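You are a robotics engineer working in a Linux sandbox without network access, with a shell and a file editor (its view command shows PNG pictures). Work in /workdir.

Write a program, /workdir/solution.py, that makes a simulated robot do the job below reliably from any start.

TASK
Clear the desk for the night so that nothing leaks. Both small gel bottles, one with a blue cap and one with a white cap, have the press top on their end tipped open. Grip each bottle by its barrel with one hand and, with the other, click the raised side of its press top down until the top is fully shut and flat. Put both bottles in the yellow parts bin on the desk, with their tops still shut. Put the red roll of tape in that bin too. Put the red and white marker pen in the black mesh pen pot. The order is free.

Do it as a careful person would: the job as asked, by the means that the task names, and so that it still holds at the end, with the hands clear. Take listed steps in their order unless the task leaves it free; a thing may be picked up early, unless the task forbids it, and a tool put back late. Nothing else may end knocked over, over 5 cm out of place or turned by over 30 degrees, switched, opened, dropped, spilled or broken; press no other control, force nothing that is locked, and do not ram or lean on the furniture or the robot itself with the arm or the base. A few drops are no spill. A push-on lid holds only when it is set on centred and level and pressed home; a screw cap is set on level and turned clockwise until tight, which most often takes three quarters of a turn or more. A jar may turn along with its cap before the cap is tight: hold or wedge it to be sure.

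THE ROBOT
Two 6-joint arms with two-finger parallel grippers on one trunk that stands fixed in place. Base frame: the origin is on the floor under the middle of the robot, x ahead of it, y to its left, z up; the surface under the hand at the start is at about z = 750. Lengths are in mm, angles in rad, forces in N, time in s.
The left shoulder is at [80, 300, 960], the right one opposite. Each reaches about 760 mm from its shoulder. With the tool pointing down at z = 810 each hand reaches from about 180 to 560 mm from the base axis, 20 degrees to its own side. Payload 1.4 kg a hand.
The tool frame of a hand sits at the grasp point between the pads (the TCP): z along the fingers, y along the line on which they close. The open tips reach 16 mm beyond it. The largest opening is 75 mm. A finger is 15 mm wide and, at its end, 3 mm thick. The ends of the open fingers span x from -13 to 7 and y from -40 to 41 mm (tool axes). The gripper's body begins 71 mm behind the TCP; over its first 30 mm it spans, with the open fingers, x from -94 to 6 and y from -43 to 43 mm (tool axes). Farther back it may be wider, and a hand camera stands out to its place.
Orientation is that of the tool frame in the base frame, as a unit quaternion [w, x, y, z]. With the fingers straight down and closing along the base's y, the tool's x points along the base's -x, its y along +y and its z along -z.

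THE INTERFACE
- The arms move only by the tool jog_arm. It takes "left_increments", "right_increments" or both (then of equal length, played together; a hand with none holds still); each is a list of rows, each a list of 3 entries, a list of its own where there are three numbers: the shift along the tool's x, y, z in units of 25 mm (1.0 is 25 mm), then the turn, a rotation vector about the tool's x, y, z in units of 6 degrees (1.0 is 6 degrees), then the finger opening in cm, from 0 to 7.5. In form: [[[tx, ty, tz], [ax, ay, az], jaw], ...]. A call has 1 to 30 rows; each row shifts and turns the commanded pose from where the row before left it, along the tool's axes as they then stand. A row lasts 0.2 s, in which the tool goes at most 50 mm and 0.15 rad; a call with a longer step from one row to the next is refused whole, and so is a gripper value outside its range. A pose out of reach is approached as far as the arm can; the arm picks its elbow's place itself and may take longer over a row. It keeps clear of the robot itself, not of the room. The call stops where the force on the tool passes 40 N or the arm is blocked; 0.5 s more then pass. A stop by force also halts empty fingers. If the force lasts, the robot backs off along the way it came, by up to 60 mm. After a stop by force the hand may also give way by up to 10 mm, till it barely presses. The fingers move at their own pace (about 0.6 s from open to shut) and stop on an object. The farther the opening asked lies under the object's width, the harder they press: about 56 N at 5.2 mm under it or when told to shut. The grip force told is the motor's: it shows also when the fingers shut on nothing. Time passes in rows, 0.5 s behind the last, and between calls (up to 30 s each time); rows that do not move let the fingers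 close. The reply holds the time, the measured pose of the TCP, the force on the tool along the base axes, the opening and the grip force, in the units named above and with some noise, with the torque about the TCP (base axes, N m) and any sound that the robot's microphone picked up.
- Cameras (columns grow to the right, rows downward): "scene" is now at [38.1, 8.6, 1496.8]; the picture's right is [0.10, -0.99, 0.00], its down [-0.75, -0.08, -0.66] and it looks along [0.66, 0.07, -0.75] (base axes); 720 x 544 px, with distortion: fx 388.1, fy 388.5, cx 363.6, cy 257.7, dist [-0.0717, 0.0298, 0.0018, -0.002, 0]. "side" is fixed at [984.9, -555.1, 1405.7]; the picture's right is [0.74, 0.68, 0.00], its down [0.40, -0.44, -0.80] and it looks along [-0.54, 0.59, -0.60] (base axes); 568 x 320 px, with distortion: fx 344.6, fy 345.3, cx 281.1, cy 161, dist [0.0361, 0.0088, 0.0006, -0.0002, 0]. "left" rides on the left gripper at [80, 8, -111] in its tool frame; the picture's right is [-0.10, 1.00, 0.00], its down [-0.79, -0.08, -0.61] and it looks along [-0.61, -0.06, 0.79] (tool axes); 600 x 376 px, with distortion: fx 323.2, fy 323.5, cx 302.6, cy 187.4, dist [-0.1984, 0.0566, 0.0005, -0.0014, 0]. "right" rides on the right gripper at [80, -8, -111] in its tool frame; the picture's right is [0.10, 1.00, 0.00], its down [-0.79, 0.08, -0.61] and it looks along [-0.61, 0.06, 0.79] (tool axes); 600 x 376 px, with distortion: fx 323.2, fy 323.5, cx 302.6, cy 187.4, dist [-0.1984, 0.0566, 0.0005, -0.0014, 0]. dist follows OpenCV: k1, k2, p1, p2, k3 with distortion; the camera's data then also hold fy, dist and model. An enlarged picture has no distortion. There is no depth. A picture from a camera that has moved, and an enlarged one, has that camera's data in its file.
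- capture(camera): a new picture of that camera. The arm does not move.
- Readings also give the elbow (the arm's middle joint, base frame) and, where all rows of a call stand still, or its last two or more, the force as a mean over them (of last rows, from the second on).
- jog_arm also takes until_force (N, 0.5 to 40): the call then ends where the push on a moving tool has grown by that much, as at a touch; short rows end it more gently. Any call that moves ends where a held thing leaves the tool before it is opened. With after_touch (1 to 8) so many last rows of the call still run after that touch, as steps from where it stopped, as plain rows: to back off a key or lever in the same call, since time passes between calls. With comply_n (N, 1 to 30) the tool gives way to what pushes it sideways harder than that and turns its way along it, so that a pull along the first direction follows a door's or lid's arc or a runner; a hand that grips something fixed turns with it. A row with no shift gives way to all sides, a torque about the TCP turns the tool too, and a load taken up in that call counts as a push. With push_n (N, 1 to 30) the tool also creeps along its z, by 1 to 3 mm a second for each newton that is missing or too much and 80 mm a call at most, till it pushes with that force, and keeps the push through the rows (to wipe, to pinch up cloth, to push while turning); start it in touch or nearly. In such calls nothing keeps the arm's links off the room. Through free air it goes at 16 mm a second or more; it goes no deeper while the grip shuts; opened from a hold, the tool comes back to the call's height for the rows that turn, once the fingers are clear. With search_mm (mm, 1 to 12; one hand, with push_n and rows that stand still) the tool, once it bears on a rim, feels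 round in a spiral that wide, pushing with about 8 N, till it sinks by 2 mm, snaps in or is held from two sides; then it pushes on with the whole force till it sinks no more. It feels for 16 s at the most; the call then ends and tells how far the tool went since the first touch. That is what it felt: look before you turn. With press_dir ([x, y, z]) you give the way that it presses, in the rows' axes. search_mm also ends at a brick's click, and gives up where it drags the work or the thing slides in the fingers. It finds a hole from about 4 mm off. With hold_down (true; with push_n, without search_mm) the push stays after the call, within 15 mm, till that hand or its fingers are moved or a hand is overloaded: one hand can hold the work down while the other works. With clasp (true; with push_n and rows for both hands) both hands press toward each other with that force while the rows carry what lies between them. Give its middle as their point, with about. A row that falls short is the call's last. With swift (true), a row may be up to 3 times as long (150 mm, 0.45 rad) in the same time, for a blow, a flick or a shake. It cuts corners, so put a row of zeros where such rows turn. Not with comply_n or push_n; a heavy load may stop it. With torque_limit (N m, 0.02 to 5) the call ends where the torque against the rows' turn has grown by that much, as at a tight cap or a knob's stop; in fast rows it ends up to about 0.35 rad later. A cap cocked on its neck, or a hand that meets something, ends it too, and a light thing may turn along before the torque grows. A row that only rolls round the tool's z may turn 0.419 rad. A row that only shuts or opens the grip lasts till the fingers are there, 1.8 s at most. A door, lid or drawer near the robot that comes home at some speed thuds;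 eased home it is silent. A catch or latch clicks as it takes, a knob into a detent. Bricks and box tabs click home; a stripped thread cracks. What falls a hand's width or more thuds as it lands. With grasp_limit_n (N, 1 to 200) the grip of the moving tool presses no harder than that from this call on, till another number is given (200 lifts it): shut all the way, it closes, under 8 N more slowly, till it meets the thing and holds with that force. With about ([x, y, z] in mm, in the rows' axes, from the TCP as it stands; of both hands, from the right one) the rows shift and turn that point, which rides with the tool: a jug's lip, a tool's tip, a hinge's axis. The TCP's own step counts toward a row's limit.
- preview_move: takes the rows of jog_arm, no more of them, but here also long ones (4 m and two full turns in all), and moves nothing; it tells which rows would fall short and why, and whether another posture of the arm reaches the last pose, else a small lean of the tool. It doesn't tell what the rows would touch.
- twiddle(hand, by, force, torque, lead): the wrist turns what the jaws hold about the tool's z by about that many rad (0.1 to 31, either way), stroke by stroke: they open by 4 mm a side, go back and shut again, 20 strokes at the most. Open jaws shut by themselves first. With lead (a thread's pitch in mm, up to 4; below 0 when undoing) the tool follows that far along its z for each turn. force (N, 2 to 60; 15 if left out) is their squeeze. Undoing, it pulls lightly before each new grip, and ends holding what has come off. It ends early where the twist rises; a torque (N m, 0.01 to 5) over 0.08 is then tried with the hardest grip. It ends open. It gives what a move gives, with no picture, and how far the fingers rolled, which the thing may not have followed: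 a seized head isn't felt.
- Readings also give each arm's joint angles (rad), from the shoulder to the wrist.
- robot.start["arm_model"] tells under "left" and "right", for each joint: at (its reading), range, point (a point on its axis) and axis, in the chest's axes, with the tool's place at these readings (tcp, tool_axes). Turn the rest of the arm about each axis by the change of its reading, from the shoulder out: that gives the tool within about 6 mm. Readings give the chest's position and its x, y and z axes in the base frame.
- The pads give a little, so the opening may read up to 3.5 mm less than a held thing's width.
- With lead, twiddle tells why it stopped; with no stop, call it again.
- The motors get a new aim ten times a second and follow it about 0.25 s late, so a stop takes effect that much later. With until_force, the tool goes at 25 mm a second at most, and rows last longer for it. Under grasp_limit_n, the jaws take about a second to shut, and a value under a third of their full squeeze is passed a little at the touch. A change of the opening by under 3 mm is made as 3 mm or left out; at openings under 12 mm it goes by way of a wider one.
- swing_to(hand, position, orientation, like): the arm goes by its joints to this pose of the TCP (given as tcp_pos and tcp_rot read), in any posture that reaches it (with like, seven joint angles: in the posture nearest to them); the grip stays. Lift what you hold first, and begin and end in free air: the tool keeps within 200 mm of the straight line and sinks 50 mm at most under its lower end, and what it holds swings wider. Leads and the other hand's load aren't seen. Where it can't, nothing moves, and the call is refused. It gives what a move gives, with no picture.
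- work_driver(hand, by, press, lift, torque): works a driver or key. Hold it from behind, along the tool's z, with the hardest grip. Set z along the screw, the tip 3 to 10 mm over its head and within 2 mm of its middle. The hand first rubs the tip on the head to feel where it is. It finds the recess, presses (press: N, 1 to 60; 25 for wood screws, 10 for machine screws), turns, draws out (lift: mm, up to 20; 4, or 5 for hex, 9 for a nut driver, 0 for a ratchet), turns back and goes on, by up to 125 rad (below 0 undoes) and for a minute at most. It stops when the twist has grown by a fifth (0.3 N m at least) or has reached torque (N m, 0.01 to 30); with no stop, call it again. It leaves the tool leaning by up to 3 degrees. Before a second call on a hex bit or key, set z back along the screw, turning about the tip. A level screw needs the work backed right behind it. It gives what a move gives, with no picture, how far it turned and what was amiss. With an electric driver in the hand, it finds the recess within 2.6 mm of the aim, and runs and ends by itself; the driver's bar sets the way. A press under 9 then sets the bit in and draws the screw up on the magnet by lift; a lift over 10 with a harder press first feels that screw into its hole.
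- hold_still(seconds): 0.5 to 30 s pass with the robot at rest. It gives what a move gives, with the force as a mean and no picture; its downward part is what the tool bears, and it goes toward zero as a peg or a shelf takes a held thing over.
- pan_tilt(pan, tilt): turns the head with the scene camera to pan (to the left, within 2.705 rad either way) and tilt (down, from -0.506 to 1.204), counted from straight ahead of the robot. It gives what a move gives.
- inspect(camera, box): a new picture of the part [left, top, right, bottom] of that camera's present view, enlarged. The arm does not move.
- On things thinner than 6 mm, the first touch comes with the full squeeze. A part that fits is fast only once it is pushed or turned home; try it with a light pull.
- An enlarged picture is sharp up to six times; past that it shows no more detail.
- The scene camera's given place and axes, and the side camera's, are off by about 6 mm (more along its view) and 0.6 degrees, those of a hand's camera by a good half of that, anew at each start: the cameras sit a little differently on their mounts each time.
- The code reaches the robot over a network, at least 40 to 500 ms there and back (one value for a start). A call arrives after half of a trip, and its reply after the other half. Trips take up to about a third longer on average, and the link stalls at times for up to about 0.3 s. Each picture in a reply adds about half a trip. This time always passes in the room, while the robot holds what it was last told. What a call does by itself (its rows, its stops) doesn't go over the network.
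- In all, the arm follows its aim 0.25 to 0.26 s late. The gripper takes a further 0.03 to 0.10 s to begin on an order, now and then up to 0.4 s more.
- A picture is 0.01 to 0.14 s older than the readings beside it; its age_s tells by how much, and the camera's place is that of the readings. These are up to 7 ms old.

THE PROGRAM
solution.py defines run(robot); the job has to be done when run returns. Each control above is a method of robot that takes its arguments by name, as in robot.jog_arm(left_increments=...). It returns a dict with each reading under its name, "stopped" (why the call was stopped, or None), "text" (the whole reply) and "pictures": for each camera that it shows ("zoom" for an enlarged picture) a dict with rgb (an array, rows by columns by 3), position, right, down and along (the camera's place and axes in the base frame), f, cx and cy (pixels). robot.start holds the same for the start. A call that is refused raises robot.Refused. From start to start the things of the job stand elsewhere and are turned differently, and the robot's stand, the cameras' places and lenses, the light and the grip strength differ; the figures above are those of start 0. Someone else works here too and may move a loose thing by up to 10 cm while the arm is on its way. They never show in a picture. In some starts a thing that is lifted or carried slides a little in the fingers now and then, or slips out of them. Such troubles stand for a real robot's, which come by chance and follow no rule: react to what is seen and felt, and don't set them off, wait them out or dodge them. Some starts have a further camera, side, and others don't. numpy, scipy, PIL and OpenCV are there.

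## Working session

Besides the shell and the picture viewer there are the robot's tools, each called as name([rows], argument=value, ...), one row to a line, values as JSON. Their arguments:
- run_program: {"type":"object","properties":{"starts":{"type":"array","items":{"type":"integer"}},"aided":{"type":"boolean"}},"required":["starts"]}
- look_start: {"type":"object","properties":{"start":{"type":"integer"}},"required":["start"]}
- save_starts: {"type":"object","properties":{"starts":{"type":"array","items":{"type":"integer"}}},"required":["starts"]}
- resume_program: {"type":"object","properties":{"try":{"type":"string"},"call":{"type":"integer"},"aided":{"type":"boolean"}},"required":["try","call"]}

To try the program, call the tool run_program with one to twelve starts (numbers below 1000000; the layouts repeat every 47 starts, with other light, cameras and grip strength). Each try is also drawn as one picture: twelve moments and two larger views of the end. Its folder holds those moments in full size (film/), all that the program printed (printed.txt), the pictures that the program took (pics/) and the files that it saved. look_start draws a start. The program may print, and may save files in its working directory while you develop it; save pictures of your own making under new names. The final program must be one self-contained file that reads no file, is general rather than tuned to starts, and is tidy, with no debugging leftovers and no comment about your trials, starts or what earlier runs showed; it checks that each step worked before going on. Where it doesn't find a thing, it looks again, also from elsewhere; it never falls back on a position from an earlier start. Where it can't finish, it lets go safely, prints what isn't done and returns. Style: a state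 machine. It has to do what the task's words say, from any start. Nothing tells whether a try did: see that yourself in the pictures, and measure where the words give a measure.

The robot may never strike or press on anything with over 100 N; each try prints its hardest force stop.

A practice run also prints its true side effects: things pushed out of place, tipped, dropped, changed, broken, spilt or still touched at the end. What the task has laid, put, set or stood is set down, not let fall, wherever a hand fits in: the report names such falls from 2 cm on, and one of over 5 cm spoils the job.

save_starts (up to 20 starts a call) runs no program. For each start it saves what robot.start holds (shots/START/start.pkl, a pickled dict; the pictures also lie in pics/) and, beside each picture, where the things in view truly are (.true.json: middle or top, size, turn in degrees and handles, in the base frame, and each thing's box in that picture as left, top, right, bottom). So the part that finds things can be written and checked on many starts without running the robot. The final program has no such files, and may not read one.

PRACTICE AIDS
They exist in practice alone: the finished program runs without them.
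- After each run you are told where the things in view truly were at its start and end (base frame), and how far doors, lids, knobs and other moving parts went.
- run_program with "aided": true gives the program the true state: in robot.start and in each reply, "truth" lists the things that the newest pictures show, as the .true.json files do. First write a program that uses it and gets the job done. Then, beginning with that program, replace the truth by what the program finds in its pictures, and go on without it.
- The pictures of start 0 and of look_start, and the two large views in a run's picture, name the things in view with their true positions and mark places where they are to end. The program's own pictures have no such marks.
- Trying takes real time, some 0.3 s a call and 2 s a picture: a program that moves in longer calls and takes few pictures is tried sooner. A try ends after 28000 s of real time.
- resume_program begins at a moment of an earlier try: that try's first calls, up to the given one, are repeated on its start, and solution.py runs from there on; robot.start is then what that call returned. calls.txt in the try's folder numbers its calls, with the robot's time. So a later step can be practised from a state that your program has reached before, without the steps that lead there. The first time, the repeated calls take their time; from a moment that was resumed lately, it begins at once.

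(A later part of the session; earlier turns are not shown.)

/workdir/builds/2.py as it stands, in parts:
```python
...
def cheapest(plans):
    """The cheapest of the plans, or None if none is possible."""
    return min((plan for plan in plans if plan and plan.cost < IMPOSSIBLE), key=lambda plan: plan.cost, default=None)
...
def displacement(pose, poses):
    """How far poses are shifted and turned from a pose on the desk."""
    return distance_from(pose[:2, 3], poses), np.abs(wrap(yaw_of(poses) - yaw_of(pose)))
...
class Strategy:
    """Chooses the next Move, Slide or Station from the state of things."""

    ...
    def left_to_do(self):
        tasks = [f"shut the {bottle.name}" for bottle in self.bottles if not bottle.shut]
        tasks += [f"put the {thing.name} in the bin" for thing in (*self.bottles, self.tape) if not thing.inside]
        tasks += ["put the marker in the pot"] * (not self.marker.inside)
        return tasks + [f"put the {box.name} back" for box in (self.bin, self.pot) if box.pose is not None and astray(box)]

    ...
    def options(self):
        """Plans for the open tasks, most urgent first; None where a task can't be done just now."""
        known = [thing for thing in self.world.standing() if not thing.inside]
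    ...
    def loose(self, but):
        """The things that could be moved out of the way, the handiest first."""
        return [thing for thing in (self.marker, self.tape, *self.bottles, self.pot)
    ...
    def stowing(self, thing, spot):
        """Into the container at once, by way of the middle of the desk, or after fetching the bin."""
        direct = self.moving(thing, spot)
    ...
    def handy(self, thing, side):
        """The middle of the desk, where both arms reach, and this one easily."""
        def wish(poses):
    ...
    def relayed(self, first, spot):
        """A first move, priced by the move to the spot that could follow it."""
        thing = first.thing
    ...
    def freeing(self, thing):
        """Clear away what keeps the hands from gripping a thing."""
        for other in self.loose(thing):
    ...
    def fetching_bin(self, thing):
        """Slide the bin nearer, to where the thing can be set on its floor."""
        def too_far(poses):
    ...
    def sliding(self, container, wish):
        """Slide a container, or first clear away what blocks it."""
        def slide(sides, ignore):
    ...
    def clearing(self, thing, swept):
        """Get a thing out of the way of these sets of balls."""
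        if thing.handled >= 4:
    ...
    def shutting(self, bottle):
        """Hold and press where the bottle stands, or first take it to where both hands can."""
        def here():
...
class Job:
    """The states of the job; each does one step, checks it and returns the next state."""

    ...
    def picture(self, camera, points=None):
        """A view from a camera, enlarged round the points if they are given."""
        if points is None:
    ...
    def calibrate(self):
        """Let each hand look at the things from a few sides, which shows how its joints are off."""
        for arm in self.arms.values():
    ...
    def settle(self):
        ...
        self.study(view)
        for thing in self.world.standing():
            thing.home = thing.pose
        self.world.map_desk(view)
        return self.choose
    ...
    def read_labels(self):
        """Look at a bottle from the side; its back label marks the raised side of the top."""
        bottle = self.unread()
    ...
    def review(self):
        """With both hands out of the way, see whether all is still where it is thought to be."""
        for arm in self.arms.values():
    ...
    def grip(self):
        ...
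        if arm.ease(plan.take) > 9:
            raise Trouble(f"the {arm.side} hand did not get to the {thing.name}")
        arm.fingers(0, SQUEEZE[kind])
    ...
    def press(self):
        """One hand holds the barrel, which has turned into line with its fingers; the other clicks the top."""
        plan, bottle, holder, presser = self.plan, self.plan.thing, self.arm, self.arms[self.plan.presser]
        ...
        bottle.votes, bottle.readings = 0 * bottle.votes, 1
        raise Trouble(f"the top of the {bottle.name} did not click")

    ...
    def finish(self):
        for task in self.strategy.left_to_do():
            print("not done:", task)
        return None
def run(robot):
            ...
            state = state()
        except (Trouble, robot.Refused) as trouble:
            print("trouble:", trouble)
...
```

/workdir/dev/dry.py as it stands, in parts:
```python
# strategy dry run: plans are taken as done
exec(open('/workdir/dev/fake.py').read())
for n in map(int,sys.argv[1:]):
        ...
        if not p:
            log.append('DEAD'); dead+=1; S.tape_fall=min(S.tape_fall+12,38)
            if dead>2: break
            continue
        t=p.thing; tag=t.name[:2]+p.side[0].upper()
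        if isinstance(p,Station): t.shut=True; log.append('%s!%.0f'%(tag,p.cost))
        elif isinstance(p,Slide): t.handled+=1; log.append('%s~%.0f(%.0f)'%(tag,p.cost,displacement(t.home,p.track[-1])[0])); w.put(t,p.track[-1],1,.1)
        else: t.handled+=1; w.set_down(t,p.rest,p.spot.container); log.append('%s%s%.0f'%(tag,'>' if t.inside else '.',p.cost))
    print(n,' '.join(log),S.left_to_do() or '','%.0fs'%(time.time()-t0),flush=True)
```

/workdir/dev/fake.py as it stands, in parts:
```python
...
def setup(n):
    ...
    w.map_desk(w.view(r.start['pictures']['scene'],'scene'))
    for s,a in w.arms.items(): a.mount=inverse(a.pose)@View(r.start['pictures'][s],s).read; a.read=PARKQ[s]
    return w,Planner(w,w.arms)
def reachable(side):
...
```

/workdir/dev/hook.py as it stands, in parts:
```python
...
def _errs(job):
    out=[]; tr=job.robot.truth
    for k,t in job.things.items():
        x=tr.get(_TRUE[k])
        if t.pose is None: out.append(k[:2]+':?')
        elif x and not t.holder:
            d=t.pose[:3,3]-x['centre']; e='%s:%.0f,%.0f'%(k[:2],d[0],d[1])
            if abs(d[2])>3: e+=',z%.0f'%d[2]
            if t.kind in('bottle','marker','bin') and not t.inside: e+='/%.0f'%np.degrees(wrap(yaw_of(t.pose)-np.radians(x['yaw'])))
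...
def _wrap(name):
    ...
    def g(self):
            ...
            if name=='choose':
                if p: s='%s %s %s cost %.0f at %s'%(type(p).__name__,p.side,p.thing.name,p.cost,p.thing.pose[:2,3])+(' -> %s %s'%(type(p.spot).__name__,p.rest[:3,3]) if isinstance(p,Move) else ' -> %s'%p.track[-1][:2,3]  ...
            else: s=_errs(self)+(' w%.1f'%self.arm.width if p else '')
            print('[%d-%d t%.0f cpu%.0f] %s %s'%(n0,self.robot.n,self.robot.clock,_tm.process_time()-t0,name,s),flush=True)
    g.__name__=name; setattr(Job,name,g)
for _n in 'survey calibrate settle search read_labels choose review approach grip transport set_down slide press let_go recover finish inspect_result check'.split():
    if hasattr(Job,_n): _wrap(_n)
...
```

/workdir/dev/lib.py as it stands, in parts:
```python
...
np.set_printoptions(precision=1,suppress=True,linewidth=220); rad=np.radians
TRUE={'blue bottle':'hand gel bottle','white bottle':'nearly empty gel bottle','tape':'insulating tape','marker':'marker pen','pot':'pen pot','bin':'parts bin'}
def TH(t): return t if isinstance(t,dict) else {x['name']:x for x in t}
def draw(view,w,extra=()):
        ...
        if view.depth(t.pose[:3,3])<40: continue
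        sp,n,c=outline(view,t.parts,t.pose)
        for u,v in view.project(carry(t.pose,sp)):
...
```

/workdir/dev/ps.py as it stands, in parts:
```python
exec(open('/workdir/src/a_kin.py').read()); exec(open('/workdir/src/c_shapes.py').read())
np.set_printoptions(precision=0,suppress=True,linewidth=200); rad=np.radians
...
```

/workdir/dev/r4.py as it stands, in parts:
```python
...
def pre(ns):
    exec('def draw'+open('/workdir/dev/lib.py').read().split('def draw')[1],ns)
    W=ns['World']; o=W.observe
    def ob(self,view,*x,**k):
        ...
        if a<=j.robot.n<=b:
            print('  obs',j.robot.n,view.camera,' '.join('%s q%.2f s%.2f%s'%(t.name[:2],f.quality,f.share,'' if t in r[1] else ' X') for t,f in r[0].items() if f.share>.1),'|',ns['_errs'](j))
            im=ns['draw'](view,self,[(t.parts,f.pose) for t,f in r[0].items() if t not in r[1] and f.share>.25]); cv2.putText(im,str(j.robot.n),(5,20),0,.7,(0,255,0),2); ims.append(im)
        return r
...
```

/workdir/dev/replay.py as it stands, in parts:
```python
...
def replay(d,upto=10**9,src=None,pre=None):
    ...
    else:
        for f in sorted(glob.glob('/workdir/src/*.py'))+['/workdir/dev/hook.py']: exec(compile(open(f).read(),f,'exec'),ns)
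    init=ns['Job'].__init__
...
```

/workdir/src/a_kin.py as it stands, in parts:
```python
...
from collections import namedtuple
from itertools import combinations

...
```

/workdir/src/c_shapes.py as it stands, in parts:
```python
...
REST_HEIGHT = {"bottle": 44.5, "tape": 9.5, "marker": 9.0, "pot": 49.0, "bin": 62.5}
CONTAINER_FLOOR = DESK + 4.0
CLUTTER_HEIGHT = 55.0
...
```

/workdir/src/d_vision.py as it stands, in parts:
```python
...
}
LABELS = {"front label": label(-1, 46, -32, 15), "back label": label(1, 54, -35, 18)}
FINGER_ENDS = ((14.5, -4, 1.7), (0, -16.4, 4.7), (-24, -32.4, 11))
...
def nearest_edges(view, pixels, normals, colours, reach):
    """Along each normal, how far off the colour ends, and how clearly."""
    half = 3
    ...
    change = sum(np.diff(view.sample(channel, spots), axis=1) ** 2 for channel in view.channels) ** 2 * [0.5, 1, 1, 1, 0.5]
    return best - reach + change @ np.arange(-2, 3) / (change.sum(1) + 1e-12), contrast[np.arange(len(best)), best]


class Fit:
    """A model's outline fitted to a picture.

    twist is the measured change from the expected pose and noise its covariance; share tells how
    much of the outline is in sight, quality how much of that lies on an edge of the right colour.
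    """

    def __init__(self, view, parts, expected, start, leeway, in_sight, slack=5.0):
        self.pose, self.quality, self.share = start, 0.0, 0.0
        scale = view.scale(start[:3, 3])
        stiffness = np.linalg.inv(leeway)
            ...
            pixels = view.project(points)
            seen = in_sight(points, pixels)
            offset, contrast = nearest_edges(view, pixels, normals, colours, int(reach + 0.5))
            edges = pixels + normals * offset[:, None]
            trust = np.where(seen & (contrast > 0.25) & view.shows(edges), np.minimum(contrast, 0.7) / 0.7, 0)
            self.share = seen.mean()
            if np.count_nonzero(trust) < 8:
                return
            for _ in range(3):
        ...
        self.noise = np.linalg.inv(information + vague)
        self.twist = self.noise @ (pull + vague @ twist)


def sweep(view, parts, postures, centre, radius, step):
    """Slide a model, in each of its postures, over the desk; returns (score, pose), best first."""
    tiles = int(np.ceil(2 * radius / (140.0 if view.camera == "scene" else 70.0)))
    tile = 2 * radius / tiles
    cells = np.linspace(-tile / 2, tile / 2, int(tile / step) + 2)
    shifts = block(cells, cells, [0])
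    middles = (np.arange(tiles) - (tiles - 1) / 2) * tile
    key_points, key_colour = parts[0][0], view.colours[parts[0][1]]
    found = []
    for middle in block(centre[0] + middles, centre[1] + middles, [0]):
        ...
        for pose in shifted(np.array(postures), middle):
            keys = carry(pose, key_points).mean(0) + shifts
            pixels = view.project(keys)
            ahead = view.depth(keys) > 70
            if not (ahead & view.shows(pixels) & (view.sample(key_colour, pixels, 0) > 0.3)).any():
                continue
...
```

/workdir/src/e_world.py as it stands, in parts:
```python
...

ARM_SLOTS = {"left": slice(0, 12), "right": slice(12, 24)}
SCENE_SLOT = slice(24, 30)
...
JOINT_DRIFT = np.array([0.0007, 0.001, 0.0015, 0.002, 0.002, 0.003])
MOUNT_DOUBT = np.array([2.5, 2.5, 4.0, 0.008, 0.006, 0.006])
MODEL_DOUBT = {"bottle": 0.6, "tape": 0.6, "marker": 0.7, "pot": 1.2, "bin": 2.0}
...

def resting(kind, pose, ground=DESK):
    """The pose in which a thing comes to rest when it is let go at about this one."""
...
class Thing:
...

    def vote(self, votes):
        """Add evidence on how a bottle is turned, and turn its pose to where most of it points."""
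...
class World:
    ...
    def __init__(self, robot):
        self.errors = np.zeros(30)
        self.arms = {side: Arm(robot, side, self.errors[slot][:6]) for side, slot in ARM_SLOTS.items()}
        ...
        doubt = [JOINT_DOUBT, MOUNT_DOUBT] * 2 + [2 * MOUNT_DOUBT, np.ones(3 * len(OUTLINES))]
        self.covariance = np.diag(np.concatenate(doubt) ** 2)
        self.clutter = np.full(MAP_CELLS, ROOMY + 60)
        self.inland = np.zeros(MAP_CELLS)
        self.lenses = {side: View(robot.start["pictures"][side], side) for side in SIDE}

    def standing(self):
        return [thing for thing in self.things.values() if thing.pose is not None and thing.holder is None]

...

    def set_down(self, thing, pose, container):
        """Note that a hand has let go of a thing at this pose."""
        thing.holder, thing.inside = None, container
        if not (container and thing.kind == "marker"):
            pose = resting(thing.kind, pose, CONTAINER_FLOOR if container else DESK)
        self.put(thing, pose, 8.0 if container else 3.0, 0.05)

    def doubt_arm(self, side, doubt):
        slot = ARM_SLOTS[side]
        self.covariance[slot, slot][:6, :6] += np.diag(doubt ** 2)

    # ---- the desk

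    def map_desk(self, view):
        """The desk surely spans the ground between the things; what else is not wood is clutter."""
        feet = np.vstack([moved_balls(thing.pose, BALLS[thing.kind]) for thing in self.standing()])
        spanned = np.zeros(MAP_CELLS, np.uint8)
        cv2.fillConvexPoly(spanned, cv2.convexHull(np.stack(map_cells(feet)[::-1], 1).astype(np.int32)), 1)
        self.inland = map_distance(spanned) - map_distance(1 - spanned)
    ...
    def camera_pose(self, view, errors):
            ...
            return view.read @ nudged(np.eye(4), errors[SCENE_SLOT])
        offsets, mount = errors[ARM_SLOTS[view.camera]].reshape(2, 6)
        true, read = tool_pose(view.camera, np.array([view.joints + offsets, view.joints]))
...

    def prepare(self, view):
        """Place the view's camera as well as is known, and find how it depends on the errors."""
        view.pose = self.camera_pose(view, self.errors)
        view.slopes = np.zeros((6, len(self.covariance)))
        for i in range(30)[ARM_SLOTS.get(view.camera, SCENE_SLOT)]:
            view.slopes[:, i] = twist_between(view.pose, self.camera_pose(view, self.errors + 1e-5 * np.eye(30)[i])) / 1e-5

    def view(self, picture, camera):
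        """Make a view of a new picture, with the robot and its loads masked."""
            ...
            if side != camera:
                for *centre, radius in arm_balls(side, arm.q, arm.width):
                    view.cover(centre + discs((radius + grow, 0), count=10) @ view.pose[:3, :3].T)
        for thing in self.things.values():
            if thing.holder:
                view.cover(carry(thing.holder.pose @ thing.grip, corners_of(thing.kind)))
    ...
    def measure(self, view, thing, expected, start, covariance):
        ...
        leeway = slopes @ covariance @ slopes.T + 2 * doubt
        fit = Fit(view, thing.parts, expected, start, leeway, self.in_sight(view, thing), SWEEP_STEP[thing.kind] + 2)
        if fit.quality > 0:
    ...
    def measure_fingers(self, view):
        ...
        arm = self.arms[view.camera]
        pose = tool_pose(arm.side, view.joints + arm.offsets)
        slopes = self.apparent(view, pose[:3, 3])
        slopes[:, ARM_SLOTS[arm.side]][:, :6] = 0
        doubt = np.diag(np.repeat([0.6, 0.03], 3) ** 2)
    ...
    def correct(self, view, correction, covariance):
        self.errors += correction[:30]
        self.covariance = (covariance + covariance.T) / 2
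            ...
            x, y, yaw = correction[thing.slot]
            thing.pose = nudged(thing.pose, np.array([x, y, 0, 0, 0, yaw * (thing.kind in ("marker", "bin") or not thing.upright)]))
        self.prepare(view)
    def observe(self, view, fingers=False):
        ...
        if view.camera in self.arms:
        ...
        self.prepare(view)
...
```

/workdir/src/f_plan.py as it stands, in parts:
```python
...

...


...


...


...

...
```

```bash
cd /workdir; cp -r src dev/src_v2
cat > src/b_arm.py <<'E'

# --------------------------------------------------------------- arm motion

WIDEST_JAW = 75.0
TRAIL = np.array([0.003, 0.013, 0.004, 0.004, 0.0045, 0.003])
DEAD_BAND = 0.0015
STIFFNESS = np.array([200.0, 200.0, 200.0, 40.0, 40.0, 40.0]) * 1000
PRESS_LOADS = (7.0, 12.0, 17.0, 23.0, 30.0, 38.0, 47.0)


class Arm:
    """One arm, steered in true joint angles: the readings plus their estimated errors.

    Each joint trails its aim by its friction, so the aim leads by a trail that is learnt for each direction.
    """

    def __init__(self, robot, side, errors):
        self.robot, self.side, self.errors = robot, side, errors
        self.other = self.load = None
        self.jaw, self.clicks = WIDEST_JAW, 0
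        self.note(robot.start)
        self.aim = self.first_read = self.read
        self.trail = np.array([TRAIL, -TRAIL])
        self.lens = View(robot.start["pictures"][side], side)
        self.mount = inverse(self.pose) @ self.lens.read

    # ---- where it is

    def note(self, reply):
        self.read = np.delete(np.array(reply[self.side + "_joint angles"], float), 2)
        self.width, self.force = reply[self.side + "_grip_width"], reply[self.side + "_force"]

    def base_shift(self, errors):
        """The shift that goes with the joints' errors, as the tool's place is read about right at the start."""
        true, read = tool_pose(self.side, np.array([self.first_read + errors[:6], self.first_read]))
        return read[:3, 3] - true[:3, 3] + errors[6:9]

    @property
    def offsets(self):
        return self.errors[:6]

    @property
    def q(self):
        return self.read + self.offsets

    @property
    def pose(self):
        return self.pose_at(self.q)

    def pose_at(self, q):
        return shifted(tool_pose(self.side, q), self.base_shift(self.errors))

    def joints_for(self, pose):
        return joints_for(self.side, shifted(pose, -self.base_shift(self.errors)))

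    def balls(self, q, jaw):
        return arm_balls(self.side, q, jaw) + [*self.base_shift(self.errors), 0]

    def room(self, q):
        return joint_room(q - self.offsets)

    def miss(self, goal):
        span = twist_between(self.pose, goal)
        return max(np.linalg.norm(span[:3]), 80 * np.linalg.norm(span[3:]))

    # ---- calls to the robot

    def call(self, control, **arguments):
        """Call the robot and take its readings; returns why the arm fell short, if it did."""
        reply = control(**arguments)
        self.note(reply)
        self.other.note(reply)
        self.clicks += "click" in reply["text"]
        return reply["stopped"] or ("out of reach" if "out of reach" in reply["text"] else None)

    def swing(self, aim):
        pose = tool_pose(self.side, aim)
        x, y, z, w = Rotation.from_matrix(pose[:3, :3]).as_quat().tolist()
        stop = self.call(self.robot.swing_to, hand=self.side, position=pose[:3, 3].tolist(),
                         orientation=[w, x, y, z], like=np.insert(aim, 2, 0).tolist())
        self.aim = aim
        return stop

    def relax(self):
        """Aim at where the arm is, so that it pushes on nothing and rows start from a known pose."""
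        self.aim = np.clip(self.read, *JOINT_STOPS.T)
        with suppress(self.robot.Refused):
            self.swing(self.aim)

    def check(self, stop):
        if stop:
            self.relax()
            raise Trouble(f"the {self.side} arm was stopped: {stop}")

    def rows(self, aims):
        """jog_arm rows through the aims."""
        rows = []
        for last, aim in zip([self.aim, *aims], aims):
            for count in range(1, 200):
                poses = tool_pose(self.side, np.linspace(last, aim, count + 1))
                moves = inverse(poses[:-1]) @ poses[1:]
                shifts, turns = moves[:, :3, 3], Rotation.from_matrix(moves[:, :3, :3]).as_rotvec()
                if np.linalg.norm(shifts, axis=1).max() < 48 and np.linalg.norm(turns, axis=1).max() < 0.145:
                    break
            rows += [[(shift / 25).tolist(), (np.degrees(turn) / 6).tolist(), self.jaw / 10]
                     for shift, turn in zip(shifts, turns)]
        return rows

    def jog(self, aims):
        rows = self.rows(aims)
        for i in range(0, len(rows), 30):
            self.check(self.call(self.robot.jog_arm, **{self.side + "_increments": rows[i:i + 30]}))
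        self.aim = aims[-1]

    def fingers(self, opening, squeeze=200.0):
        """Open or shut the fingers; a call that ends early is repeated."""
        self.jaw = min(opening, WIDEST_JAW)
        rows = {self.side + "_increments": self.rows([self.aim] * 2)}
        for _ in range(3):
            if not self.call(self.robot.jog_arm, grasp_limit_n=squeeze, **rows):
                break

    # ---- moves

    def drag(self, q):
        """The shoulder's friction grows with the reach."""
        reach = np.linalg.norm(tool_pose(self.side, q)[:2, 3] - shoulder(self.side)[:2])
        return np.array([1, 0.5 + reach / 750, 1, 1, 1, 1])

    def lead(self, path):
        """Aims that make the joints follow a path."""
        aims, aim, last = [], self.aim, self.q
        for q in path:
            moving = np.abs(q - last) > DEAD_BAND
            aim = np.where(moving, q - self.offsets + np.where(q > last, *self.trail) * self.drag(q), aim)
            last = np.where(moving, q, last)
            aims.append(np.clip(aim, *JOINT_STOPS.T))
        return aims

    def step(self, q, free=True):
        """A short, exact move; in free air it also shows how far the joints trail."""
        need, aim = q - self.q, self.lead([q])[0]
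        try:
            self.check(self.swing(aim))
        except self.robot.Refused:
            self.jog([aim])
        lag = (self.aim - self.read) / self.drag(q)
        for trail, way in zip(self.trail, (1, -1)):
            trail += 0.5 * free * (way * need > DEAD_BAND) * (way * np.clip(way * lag, -TRAIL, 3 * TRAIL) - trail)

    def follow(self, path):
        """A long move along a joint path."""
        self.jog(self.lead(path))
        self.step(path[-1], free=False)

    def line(self, goals, stride):
        """Joint path of straight moves of the tool through one pose or several."""
        poses = [self.pose]
        for goal in np.reshape(goals, (-1, 4, 4)):
            start = poses[-1]
            span = twist_between(start, goal)
            count = 1 + int(max(np.linalg.norm(span[:3]), 300 * np.linalg.norm(span[3:])) / stride)
            poses += [nudged(start, span * (i + 1) / count) for i in range(count)]
        return self.joints_for(np.array(poses[1:]))

    def glide(self, goal, within=np.inf, stride=30.0, free=True):
        """Go straight to a pose in steps and close in on it, but only once where the hand may touch something."""
        for q in self.line(goal, stride):
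            self.step(q, free)
        for _ in range(3 if free else 1):
            if self.miss(goal) > within:
                self.step(self.joints_for(goal), free)
        return self.miss(goal)

    def press_until_click(self):
        """Push straight down, harder and harder, by loading the joints."""
        start, height, clicks = self.aim, self.pose[2, 3], self.clicks
        push = jacobian(self.side, self.q)[:3].T @ -UP / STIFFNESS
        for load in PRESS_LOADS:
            self.jog([start + push * (load - 2), start + push * load, start + push * load])
            if self.clicks > clicks or self.pose[2, 3] < height - 14 or self.force[2] > 18:
                break
        self.jog([start])
E
python3 - <<'E'
import sys; sys.path.insert(0,'dev')
from sub import sub
sub('a_kin.py','from itertools import','from contextlib import suppress\nfrom itertools import')
sub('c_shapes.py','CONTAINER_FLOOR = DESK + 4.0','LYING_HEIGHT = 12.5\nCONTAINER_FLOOR = DESK + 4.0')
sub('d_vision.py',
'"""Along each normal, how far off the colour ends, and how clearly."""','"""Along each normal: how far off the colour ends, how clearly, and how much of it is there."""',
('    return best - reach + change','\n\n\nclass Fit'),
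'''    offset = best - reach + change @ np.arange(-2, 3) / (change.sum(1) + 1e-12)
    return offset, contrast[np.arange(len(best)), best], profile.mean(1)''',
'''    much of the outline is in sight, quality how much of that lies on an edge of the right colour.''',
'''    much of the outline is in sight and not lost against its own colour, quality how much of that
    lies on an edge of the right colour.''',
'''            seen = in_sight(points, pixels)
            offset, contrast = nearest_edges(view, pixels, normals, colours, int(reach + 0.5))
''','''            offset, contrast, amount = nearest_edges(view, pixels, normals, colours, int(reach + 0.5))
            seen = in_sight(points, pixels) & ((contrast > 0.25) | (amount < 0.7))
''',
'def sweep(view, parts, postures','def sweep(view, parts_at, postures',
'''    key_points, key_colour = parts[0][0], view.colours[parts[0][1]]
''','',
'''            keys = carry(pose, key_points).mean(0) + shifts
''','''            parts = parts_at(pose)
            keys = carry(pose, parts[0][0]).mean(0) + shifts
''','view.sample(key_colour, pixels, 0)','view.sample(view.colours[parts[0][1]], pixels, 0)',
'LABELS = {','MOUTHS = {"bin": block((-68, 68), (-110, 110), (0, 62.5)), "pot": discs((38, 20), (52, 90))}\nLABELS = {')
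sub('e_world.py',
('ARM_SLOTS = ','MOUNT_DOUBT = '),'''ARM_SLOTS = {"left": slice(0, 15), "right": slice(15, 30)}
SCENE_SLOT = slice(30, 36)
ERRORS = SCENE_SLOT.stop
ARM_DOUBT = np.array([0.014, 0.016, 0.022, 0.04, 0.04, 0.055, 1.5, 1.5, 2.0])
ARM_DRIFT = np.array([0.0007, 0.001, 0.0015, 0.002, 0.002, 0.003, 0.3, 0.3, 0.4])
''',
('def resting(','    def vote('),'''def resting(kind, yaw, place, tip=0, ground=DESK):
    """Pose(s) at rest; a bottle lies on its back where tip is -1, and on its front where it is 1."""
    height = ground + np.where(tip, LYING_HEIGHT, REST_HEIGHT[kind])
    return frame(place * np.array([1, 1, 0]) + np.multiply.outer(height, UP),
                 spin("z", yaw) @ spin("x", np.multiply(tip, np.pi / 2)))


def tip_of(kind, pose):
    return int(np.sign(pose[2, 1])) if kind == "bottle" and pose[2, 2] < 0.7 else 0


class Thing:
    """One of the things that the task names."""

    def __init__(self, name, slot):
        self.name, self.kind, self.slot = name, name.split()[-1], slot
        self.pose = self.home = self.inside = self.hold = self.grip = None
        self.held = self.seen = self.missed = self.doubted = self.touched = self.shut = False
        self.votes = np.zeros(len(YAWS))
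        self.missed_at, self.read_from = [], []
        self.handled = self.readings = self.searches = 0

    @property
    def tip(self):
        return tip_of(self.kind, self.pose)

    @property
    def is_container(self):
        return self.kind in MOUTHS

    @property
    def is_round(self):
        """Whether its outline stays the same when it is turned on the desk."""
        return self.kind not in ("marker", "bin") and not self.tip

    def parts_at(self, pose):
        """The parts by whose outlines it is known; a lying bottle also shows one of its labels."""
        upper = {-1: ["front label"], 0: [], 1: ["back label"]}[tip_of(self.kind, pose)]
        return [(LABELS[colour][0], colour) for colour in upper] + OUTLINES[self.name]

    def postures(self):
        """The ways in which it may rest; a bottle that was found before may have fallen over since."""
        postures = [resting(self.kind, YAWS if self.kind in ("marker", "bin") else np.zeros(1), 0)]
        if self.kind == "bottle" and self.home is not None:
            postures += [resting(self.kind, YAWS, 0, tip) for tip in (-1, 1)]
        return np.concatenate(postures)

    def misses(self, pose):
        """How often a hand has found nothing at about this pose."""
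        return sum(np.linalg.norm(pose[:3, 3] - place) < 20 for place in self.missed_at)

''',
('        self.errors = np.zeros(30)','        self.covariance = np.diag'),'''        self.errors = np.zeros(ERRORS)
        self.arms = {side: Arm(robot, side, self.errors[slot]) for side, slot in ARM_SLOTS.items()}
        self.arms["left"].other, self.arms["right"].other = self.arms["right"], self.arms["left"]
        self.things = {name: Thing(name, slice(ERRORS + 3 * i, ERRORS + 3 * i + 3)) for i, name in enumerate(OUTLINES)}
        doubt = [ARM_DOUBT, MOUNT_DOUBT] * 2 + [2 * MOUNT_DOUBT, np.ones(3 * len(OUTLINES))]
''',
'''        self.lenses = {side: View(robot.start["pictures"][side], side) for side in SIDE}
''','',
'thing.pose is not None and thing.holder is None]','''thing.pose is not None and not thing.held]

    def on_desk(self):
        return [thing for thing in self.standing() if not thing.inside]''',
('    def set_down(','    # ---- the desk'),'''    def set_down(self, thing, pose, container):
        """Note that a thing was let go at this pose."""
        thing.held, thing.inside = False, container
        if not (container and container.kind == "pot"):
            ground = CONTAINER_FLOOR if container else DESK
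            pose = resting(thing.kind, yaw_of(pose), pose[:3, 3], tip_of(thing.kind, pose), ground)
        self.put(thing, pose, 8.0 if container else 3.0, 0.05)

    @staticmethod
    def lose(thing):
        thing.pose = thing.inside = None
        thing.held, thing.searches = False, 0

    def doubt_arm(self, arm, doubt):
        slot = ARM_SLOTS[arm.side]
        self.covariance[slot, slot][:9, :9] += np.diag(doubt ** 2)

''',
('        offsets, mount = errors[','    def prepare'),'''        arm, errors = self.arms[view.camera], errors[ARM_SLOTS[view.camera]]
        true, read = tool_pose(arm.side, np.array([view.joints + errors[:6], view.joints]))
        return shifted(true, arm.base_shift(errors)) @ inverse(read) @ view.read @ nudged(np.eye(4), errors[9:])

''',
('        for i in range(30)[','    def view('),'''        for i in range(ERRORS)[ARM_SLOTS.get(view.camera, SCENE_SLOT)]:
            nearby = self.camera_pose(view, self.errors + 1e-5 * np.eye(ERRORS)[i])
            view.slopes[:, i] = twist_between(view.pose, nearby) / 1e-5

''',
'arm_balls(side, arm.q, arm.width)','arm.balls(arm.q, arm.width)',
('        for thing in self.things.values():\n            if thing.holder:','        view.pose = self.camera_pose(view, self.errors)\n        return view'),
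'''            if arm.load:
                view.cover(carry(arm.pose @ arm.load.grip, corners_of(arm.load.kind)))
        return view

    def hand_view(self, arm):
        """The lens of a hand's camera at the place where the hand is now."""
        view = copy.copy(arm.lens)
        view.joints, view.read = arm.read, tool_pose(arm.side, arm.read) @ arm.mount
''',
'''        fit = Fit(view, thing.parts, expected, start, leeway, self.in_sight(view, thing), SWEEP_STEP[thing.kind] + 2)''',
'''        fit = Fit(view, thing.parts_at(expected), expected, start, leeway, self.in_sight(view, thing),
                  SWEEP_STEP[thing.kind] + 2)''',
'pose = tool_pose(arm.side, view.joints + arm.offsets)','pose = arm.pose_at(view.joints + arm.offsets)',
'[:, :6] = 0','[:, :9] = 0','correction[:30]','correction[:ERRORS]',
'yaw * (thing.kind in ("marker", "bin") or not thing.upright)','0 if thing.is_round else yaw',
'self.doubt_arm(view.camera, JOINT_DRIFT)','self.doubt_arm(self.arms[view.camera], ARM_DRIFT)',
'''found = sweep(view, thing.parts, [shifted(start, -start[:3, 3] * [1, 1, 0])], start[:3, 3],''','''found = sweep(view, thing.parts_at, [shifted(start, -start[:3, 3] * [1, 1, 0])], start[:3, 3],''',
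('            if thing.seen and thing.kind == "bottle":',None),'''            if thing.seen and thing.kind == "bottle" and not thing.tip:
                thing.vote(self.read_labels(view, thing, thing.pose))
        return fits, used

    def read_labels(self, view, bottle, pose):
        return label_votes(view, pose @ frame(rotation=spin("z", YAWS)), self.in_sight(view, bottle))

    def find(self, view, thing, centre, radius):
        """Search a view for a thing whose place is in doubt; tells whether it is there."""
        covariance = self.covariance.copy()
        covariance[thing.slot, thing.slot] += np.diag([8.0, 8.0, 0.2]) ** 2
        best, best_merit = None, 0.0
        view = view.without([carry(other.pose, points) for other in self.standing() for points, _ in
                             other.parts_at(other.pose) if other is not thing and not other.is_container])
        for score, pose in sweep(view, thing.parts_at, thing.postures(), centre, radius, SWEEP_STEP[thing.kind])[:6]:
            if thing.misses(pose) > 1 and thing.searches < 2 and not thing.is_container:
                continue
            fit = self.measure(view, thing, pose, pose, covariance)
            if fit.quality > CLEARLY and fit.share > 0.5:
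                merit = score + fit.quality
                if thing.kind == "bottle":
                    merit += 2 * self.read_labels(view, thing, fit.pose).max()
                if merit > best_merit:
                    best, best_merit = (pose, fit), merit
        if best is None:
            return False
        self.put(thing, best[0], 30.0, 0.3)
        self.correct(view, *self.weigh({thing: best[1]})[1:])
        thing.votes, thing.readings = np.zeros(len(YAWS)), 0
        container = self.things["bin"]
        if not thing.is_container and container.pose is not None and (
                np.abs((inverse(container.pose) @ thing.pose)[:2, 3]) < MOUTHS["bin"].max(0)[:2]).all():
            self.set_down(thing, thing.pose, container)
        return True

    @staticmethod
    def glimpse(view, thing, container):
        """Whether a patch of the thing's colour shows in the mouth of a container."""
        outside = view.without([carry(container.pose, MOUTHS[container.kind])])
        pixels = ((view.open - outside.open) * view.colours[OUTLINES[thing.name][0][1]] > 0.6).sum()
        return pixels > 80 * view.scale(container.pose[:3, 3]) ** 2
''')
E
```

```text
(no output)
```

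```bash
cd /workdir; python3 - <<'E'
import sys; sys.path.insert(0,'dev')
from sub import sub
sub('d_vision.py',
('    twist is the measured change','    """\n\n    def __init__(self, view, parts'),
'''    twist is the measured change from the expected pose and noise its covariance. share tells how
    much of the outline is in sight, quality how much of that lies on an edge of the right colour,
    and blended how much of it is lost against a background of the same colour.
''',
'self.pose, self.quality, self.share = start, 0.0, 0.0','self.pose, self.quality, self.share, self.blended = start, 0.0, 0.0, 0.0',
' & ((contrast > 0.25) | (amount < 0.7))','',
'            self.share = seen.mean()\n','''            self.share = seen.mean()
            self.blended = (seen & (contrast <= 0.25) & (amount > 0.6)).sum() / max(seen.sum(), 1)
''',
'''        self.twist = self.noise @ (pull + vague @ twist)
''','''        self.twist = self.noise @ (pull + vague @ twist)

    @property
    def matches(self):
        return self.share > 0.25 and self.quality > max(0.3, min(0.5, 0.75 - self.blended))

    @property
    def contradicts(self):
        return self.share > 0.55 and (self.matches or self.quality + self.blended < 0.65)
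''')
sub('e_world.py','''self.weigh(
                {key: fit for key, fit in {**own, **fits}.items() if fit.quality > 0.5 and fit.share > 0.25})''','''self.weigh({key: fit for key, fit in {**own, **fits}.items() if fit.matches})''',
'''            fit = fits.get(thing)
            thing.seen = thing in used
            thing.missed = bool(fit) and not thing.seen and fit.share > 0.55
''','''            thing.seen = thing in used
            thing.missed = thing in fits and not thing.seen and fits[thing].telling
''')
sub('d_vision.py','''    def contradicts(self):
''','''    def telling(self):
        """Whether the picture could have confirmed the model."""
''')

sub('f_plan.py',
('OPEN_JAW = ','def search('),'''PRESS_LEVER = 6.0

# A way to hold a thing: the opening before the grip and after it, the squeeze, and the width while it is held.
Hold = namedtuple("Hold", "name open free squeeze least most")
BY_CAP = Hold("cap", 48.0, 38.0, 20.0, 19.0, 27.0)
BY_FACES = Hold("barrel", 48.0, 48.0, 12.0, 20.0, 28.0)
BY_FLANKS = Hold("flanks", 60.0, 52.0, 20.0, 31.0, 42.0)
BY_WALL = Hold("wall", 40.0, 35.0, 25.0, 10.0, 19.0)
ACROSS = Hold("across", 75.0, 75.0, 20.0, 55.0, 66.0)
BY_SHAFT = Hold("shaft", 42.0, 36.0, 25.0, 13.0, 22.0)
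BY_RIM = {"bin": Hold("rim", 44.0, 30.0, 50.0, 0.8, 16.0), "pot": Hold("rim", 30.0, 20.0, 20.0, 0.5, 9.0)}

# A pick and place: the tool at and before the grip, at and above the release, and the thing at rest.
Move = namedtuple("Move", "arm thing hold cost take before spot put above rest")
# A slide over the desk: the tool at and before the pinch, and the tool and the container on the way.
Slide = namedtuple("Slide", "arm thing hold cost take before hand track")
# A place to shut a bottle: the holding tool at and before the grip, the bottle's pose, the pressing tool's axes.
Station = namedtuple("Station", "arm thing hold cost take before stand turn")


def holds_for(thing):
    if thing.held:
        return [thing.hold]
    return {"bottle": [BY_CAP, BY_FLANKS][:1 + abs(thing.tip)], "tape": [BY_WALL, ACROSS], "marker": [BY_SHAFT]}[thing.kind]


def park_pose(arm):
    return frame([380, 400 * SIDE[arm.side], 1060], pointing(0.26 * SIDE[arm.side], 0.61))


''',
('    def __init__(self, world, arms):','        """Clearances of ball'),'''    def __init__(self, world):
        self.world = world
        self.rng = np.random.default_rng(0)

    @staticmethod
    def joint_cost(arm, q):
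        """Cost of sequences of postures (..., steps, 6) for coming near a joint's end."""
        room = arm.room(q).min(-1)
        return barrier(-room, 500) + 120 * np.maximum(0.2 - room, 0)

    def gaps(self, balls, skip=(), near=(), other=None):
''','desk, trunk, other arm, things, and last the clutter','desk, trunk, the other arm if given, things, clutter',
'''            arm = self.arms["left" if side == "right" else "right"]
            theirs = arm_balls(arm.side, arm.q, arm.width)
''','''            theirs = other.balls(other.q, other.width)
''',
'''        for thing in self.world.things.values():
            if thing.pose is not None and thing not in skip:
''','''        for thing in self.world.standing():
            if thing not in skip:
''',
('    def body(self, side','    @staticmethod\n    def press_pose'),'''    @staticmethod
    def body(arm, q, jaw, thing=None, grip=None):
        """Balls of an arm and of the thing that it holds, whose pose in the tool frame is grip."""
        if thing is None:
            return arm.balls(q, jaw)
        held = arm.pose_at(q) @ (thing.grip if grip is None else grip)
        return np.concatenate([arm.balls(q, jaw), moved_balls(held, BALLS[thing.kind])], -2)

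    # ---- free paths

    def path(self, arm, goal):
        """A joint path to the goal posture through two points on the way."""
        start, load, jaw = arm.q, arm.load, max(arm.width, arm.jaw)
        travel = np.linalg.norm(np.diff(arm.balls(np.linspace(start, goal, 6), jaw)[..., :3], axis=0), axis=-1)
        count = int(np.clip(travel.sum(0).max() / 75, 2, 12))

        def postures(x):
            corners = np.linspace(start, goal, 4) + np.pad(x.reshape(-1, 2, 6), ((0, 0), (1, 1), (0, 0)))
            part = np.arange(1, count + 1)[:, None] / count
            return (corners[:, :-1, None] + np.diff(corners, axis=1)[:, :, None] * part).reshape(len(x), -1, 6)

        def cost(x):
            q = postures(x)
            ends = min(arm.room(np.array([start, goal])).min(), 0)
            cheap = barrier(ends - 0.005 - arm.room(q).min(-1), 500) + 6 * (x * x).sum(1) ** 0.5
            if load and load.kind == "bottle":
                tilts = tilt_of(arm.pose_at(q) @ load.grip)
                cheap += 150 * np.maximum(tilts.max(1) - np.maximum(tilts[:, 0], tilts[:, -1]) - 0.2, 0)

            def dear(i):
                gaps = self.gaps(self.body(arm, q[i], jaw, load), other=arm.other)
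                return self.crowding(np.minimum(gaps + relief, ROOMY), 8.0) + 3 * np.mean(
                    ((ROOMY - np.minimum(gaps, ROOMY)) / 6) ** 2, 1).sum(-1)
            return staged(cheap, dear, 60)

        end_gaps = self.gaps(self.body(arm, np.array([start, goal]), jaw, load), other=arm.other)
        steps = np.arange(1, 3 * count + 1)[:, None]
        relief = np.maximum(np.maximum(ROOMY - end_gaps[0], 0) * 0.5 ** (steps - 1),
                            np.maximum(ROOMY - end_gaps[1], 0) * 0.5 ** (3 * count - steps))
        best = np.zeros((1, 12))
        price = cost(best)[0]
        spread = np.tile([0.25, 0.55, 0.55, 0.55, 0.35, 0.4], 2)
        for scale in (0.5, 1.0, 1.5):
            if price < (12 if scale == 0.5 else 150):
                break
            x, new_price = search(cost, np.outer(spread * scale, [-1, 1]), self.rng, 120, 5, 3)
            if new_price < price:
                best, price = x, new_price
        if price >= IMPOSSIBLE:
            raise Trouble(f"no free path for the {arm.side} arm")
        return postures(best)[0]

    def escape(self, arm):
        """A pose a short, straight way up and away from whatever a hand is near."""
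        def poses(x):
            way = unit(np.c_[x[:, :2], np.ones(len(x))])
            return shifted(arm.pose, way[:, None] * np.linspace(10, 60, 6)[:, None])

        def cost(x):
            q = arm.joints_for(poses(x))
            gaps = self.gaps(self.body(arm, q, arm.width, arm.load), other=arm.other)[..., :-1]
            return ((np.maximum(15 - gaps, 0) ** 2).sum((1, 2)) + 5 * (x * x).sum(1)
                    + barrier(-0.03 - arm.room(q).min(1), 500))
        return poses(search(cost, [(-1.5, 1.5)] * 2, self.rng, 150, 2, 3)[0])[0, -1]

    def aside(self, arm):
        """A posture high at the arm's own side, in which its load leans about as it does now."""
        def postures(x):
            turn = spin("z", x[:, 3]) @ arm.pose[:3, :3] @ spin("y", x[:, 4])
            return arm.joints_for(frame(park_pose(arm)[:3, 3] + x[:, :3], turn))[:, None]

        def cost(x):
            q = postures(x)
            cheap = self.joint_cost(arm, q) + np.linalg.norm(x * [1, 1, 1, 60, 400], axis=1) / 10
            return staged(cheap, lambda i: self.crowding(self.gaps(self.body(arm, q[i], arm.width, arm.load))), 100)

        bounds = [(-60, 160), (-90, 90), (-120, 20), (-3.3, 3.3), (-0.7, 0.7)]
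        return postures(search(cost, bounds, self.rng, 3000, 4)[0])[0, 0]

    def fits(self, move):
        """Whether a held thing can be taken straight from above to the release pose of a corrected move."""
        arm, way = move.arm, move.above[:3, 3] - move.put[:3, 3]
        q = arm.joints_for(shifted(move.put, np.linspace(0, 1, 9)[:, None] * way))
        gaps = self.gaps(self.body(arm, q, move.hold.free, move.thing))
        return arm.room(q).min() > -0.025 and gaps[:, :-1].min() > 3

    # ---- grips

    @staticmethod
    def grips(thing, hold, x):
        """Tool poses that grip a thing, and their cost, from four numbers between -1 and 1."""
        a, b, c, d = x.T
        if thing.kind == "tape":
            pitch = 0.38 + 0.38 * b
            turn = pointing(3.3 * a, pitch)
            rim = thing.pose[:3, 3] + 9.5 * UP + 23.5 * (hold is BY_WALL) * np.sign(c)[:, None] * turn[:, :, 1]
            at_rim = np.c_[np.interp(pitch, [0, 0.35, 0.75], [-4.9, -2.4, -1.0]), 0 * pitch,
                           np.interp(pitch, [0, 0.35], [2.0, 4.5])]
            pose = frame(rim - (turn @ at_rim[..., None])[..., 0], turn)
            cost = 12 * pitch ** 2 + 40 * (hold is ACROSS)
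        elif thing.kind == "bottle" and not thing.tip:
            pitch = 0.4 + 0.95 * b
            height = 35 + 16 * np.cos(pitch) + 7 * np.abs(np.sin(pitch))
            pose, cost = thing.pose @ frame(height[:, None] * UP, pointing(3.3 * a, pitch)), 6 * pitch ** 2
        else:
            if thing.kind == "marker":
                axis = thing.pose[:3, 0] * np.where(d > 0, 1, -1)[:, None]
                along = 16 + 32 * np.abs(d)
                pitch, cost = 0.3 + 0.7 * b, 0.3 * np.abs(along - 36)
            else:
                axis = thing.pose[:3, 2] * np.ones((len(x), 1))
                along = 45 + 0 * d if hold is BY_CAP else -8 + 20 * d
                pitch, cost = 1.0 * b, 0 * d
            lean = 0.2 * a
            heading = np.arctan2(-axis[:, 1], -axis[:, 0])
            turn = spin("z", heading) @ spin("x", lean) @ pointing(0 * a, pitch, np.pi * (c > 0))
            pose = frame(thing.pose[:3, 3] + axis * along[:, None] - turn @ [0, 0, 6.0], turn)
            cost = cost + 10 * pitch ** 2 + 900 * lean ** 2
        fingers = hand_balls("left", hold.open)[:30]
        rise = np.maximum(DESK + 1 - lowest(pose, fingers), 0)
        return shifted(pose, rise[:, None] * UP), cost + barrier(rise - 6, 10)

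    def move(self, arm, thing, hold, spot, effort=1, ignore=()):
        """Plan to take a thing, unless it is held already, to a spot."""
        shape = BALLS[thing.kind]

        def build(x):
            if thing.held:
                take, cost = np.repeat((thing.pose @ inverse(thing.grip))[None], len(x), 0), 0.0
            else:
                take, cost = self.grips(thing, hold, x[:, :4])
            grip = inverse(take) @ thing.pose
            rest, rest_cost = spot.poses(thing, x[:, 6:], grip)
            depth = np.maximum(spot.rim + 14 - lowest(rest, shape), 35)
            come = way_out(take, 0.6 * x[:, 4], lambda way: APPROACH, 3)
            leave = way_out(rest @ inverse(grip), x[:, 5], lambda way: depth / np.maximum(way[:, 2], 0.65), 9)
            return come, leave, grip, rest, cost + rest_cost

        def cost(x):
            come, leave, grip, _, cheap = build(x)
            q_come = arm.joints_for(np.concatenate([come, shifted(come[:, :1], 30 * UP)], 1))
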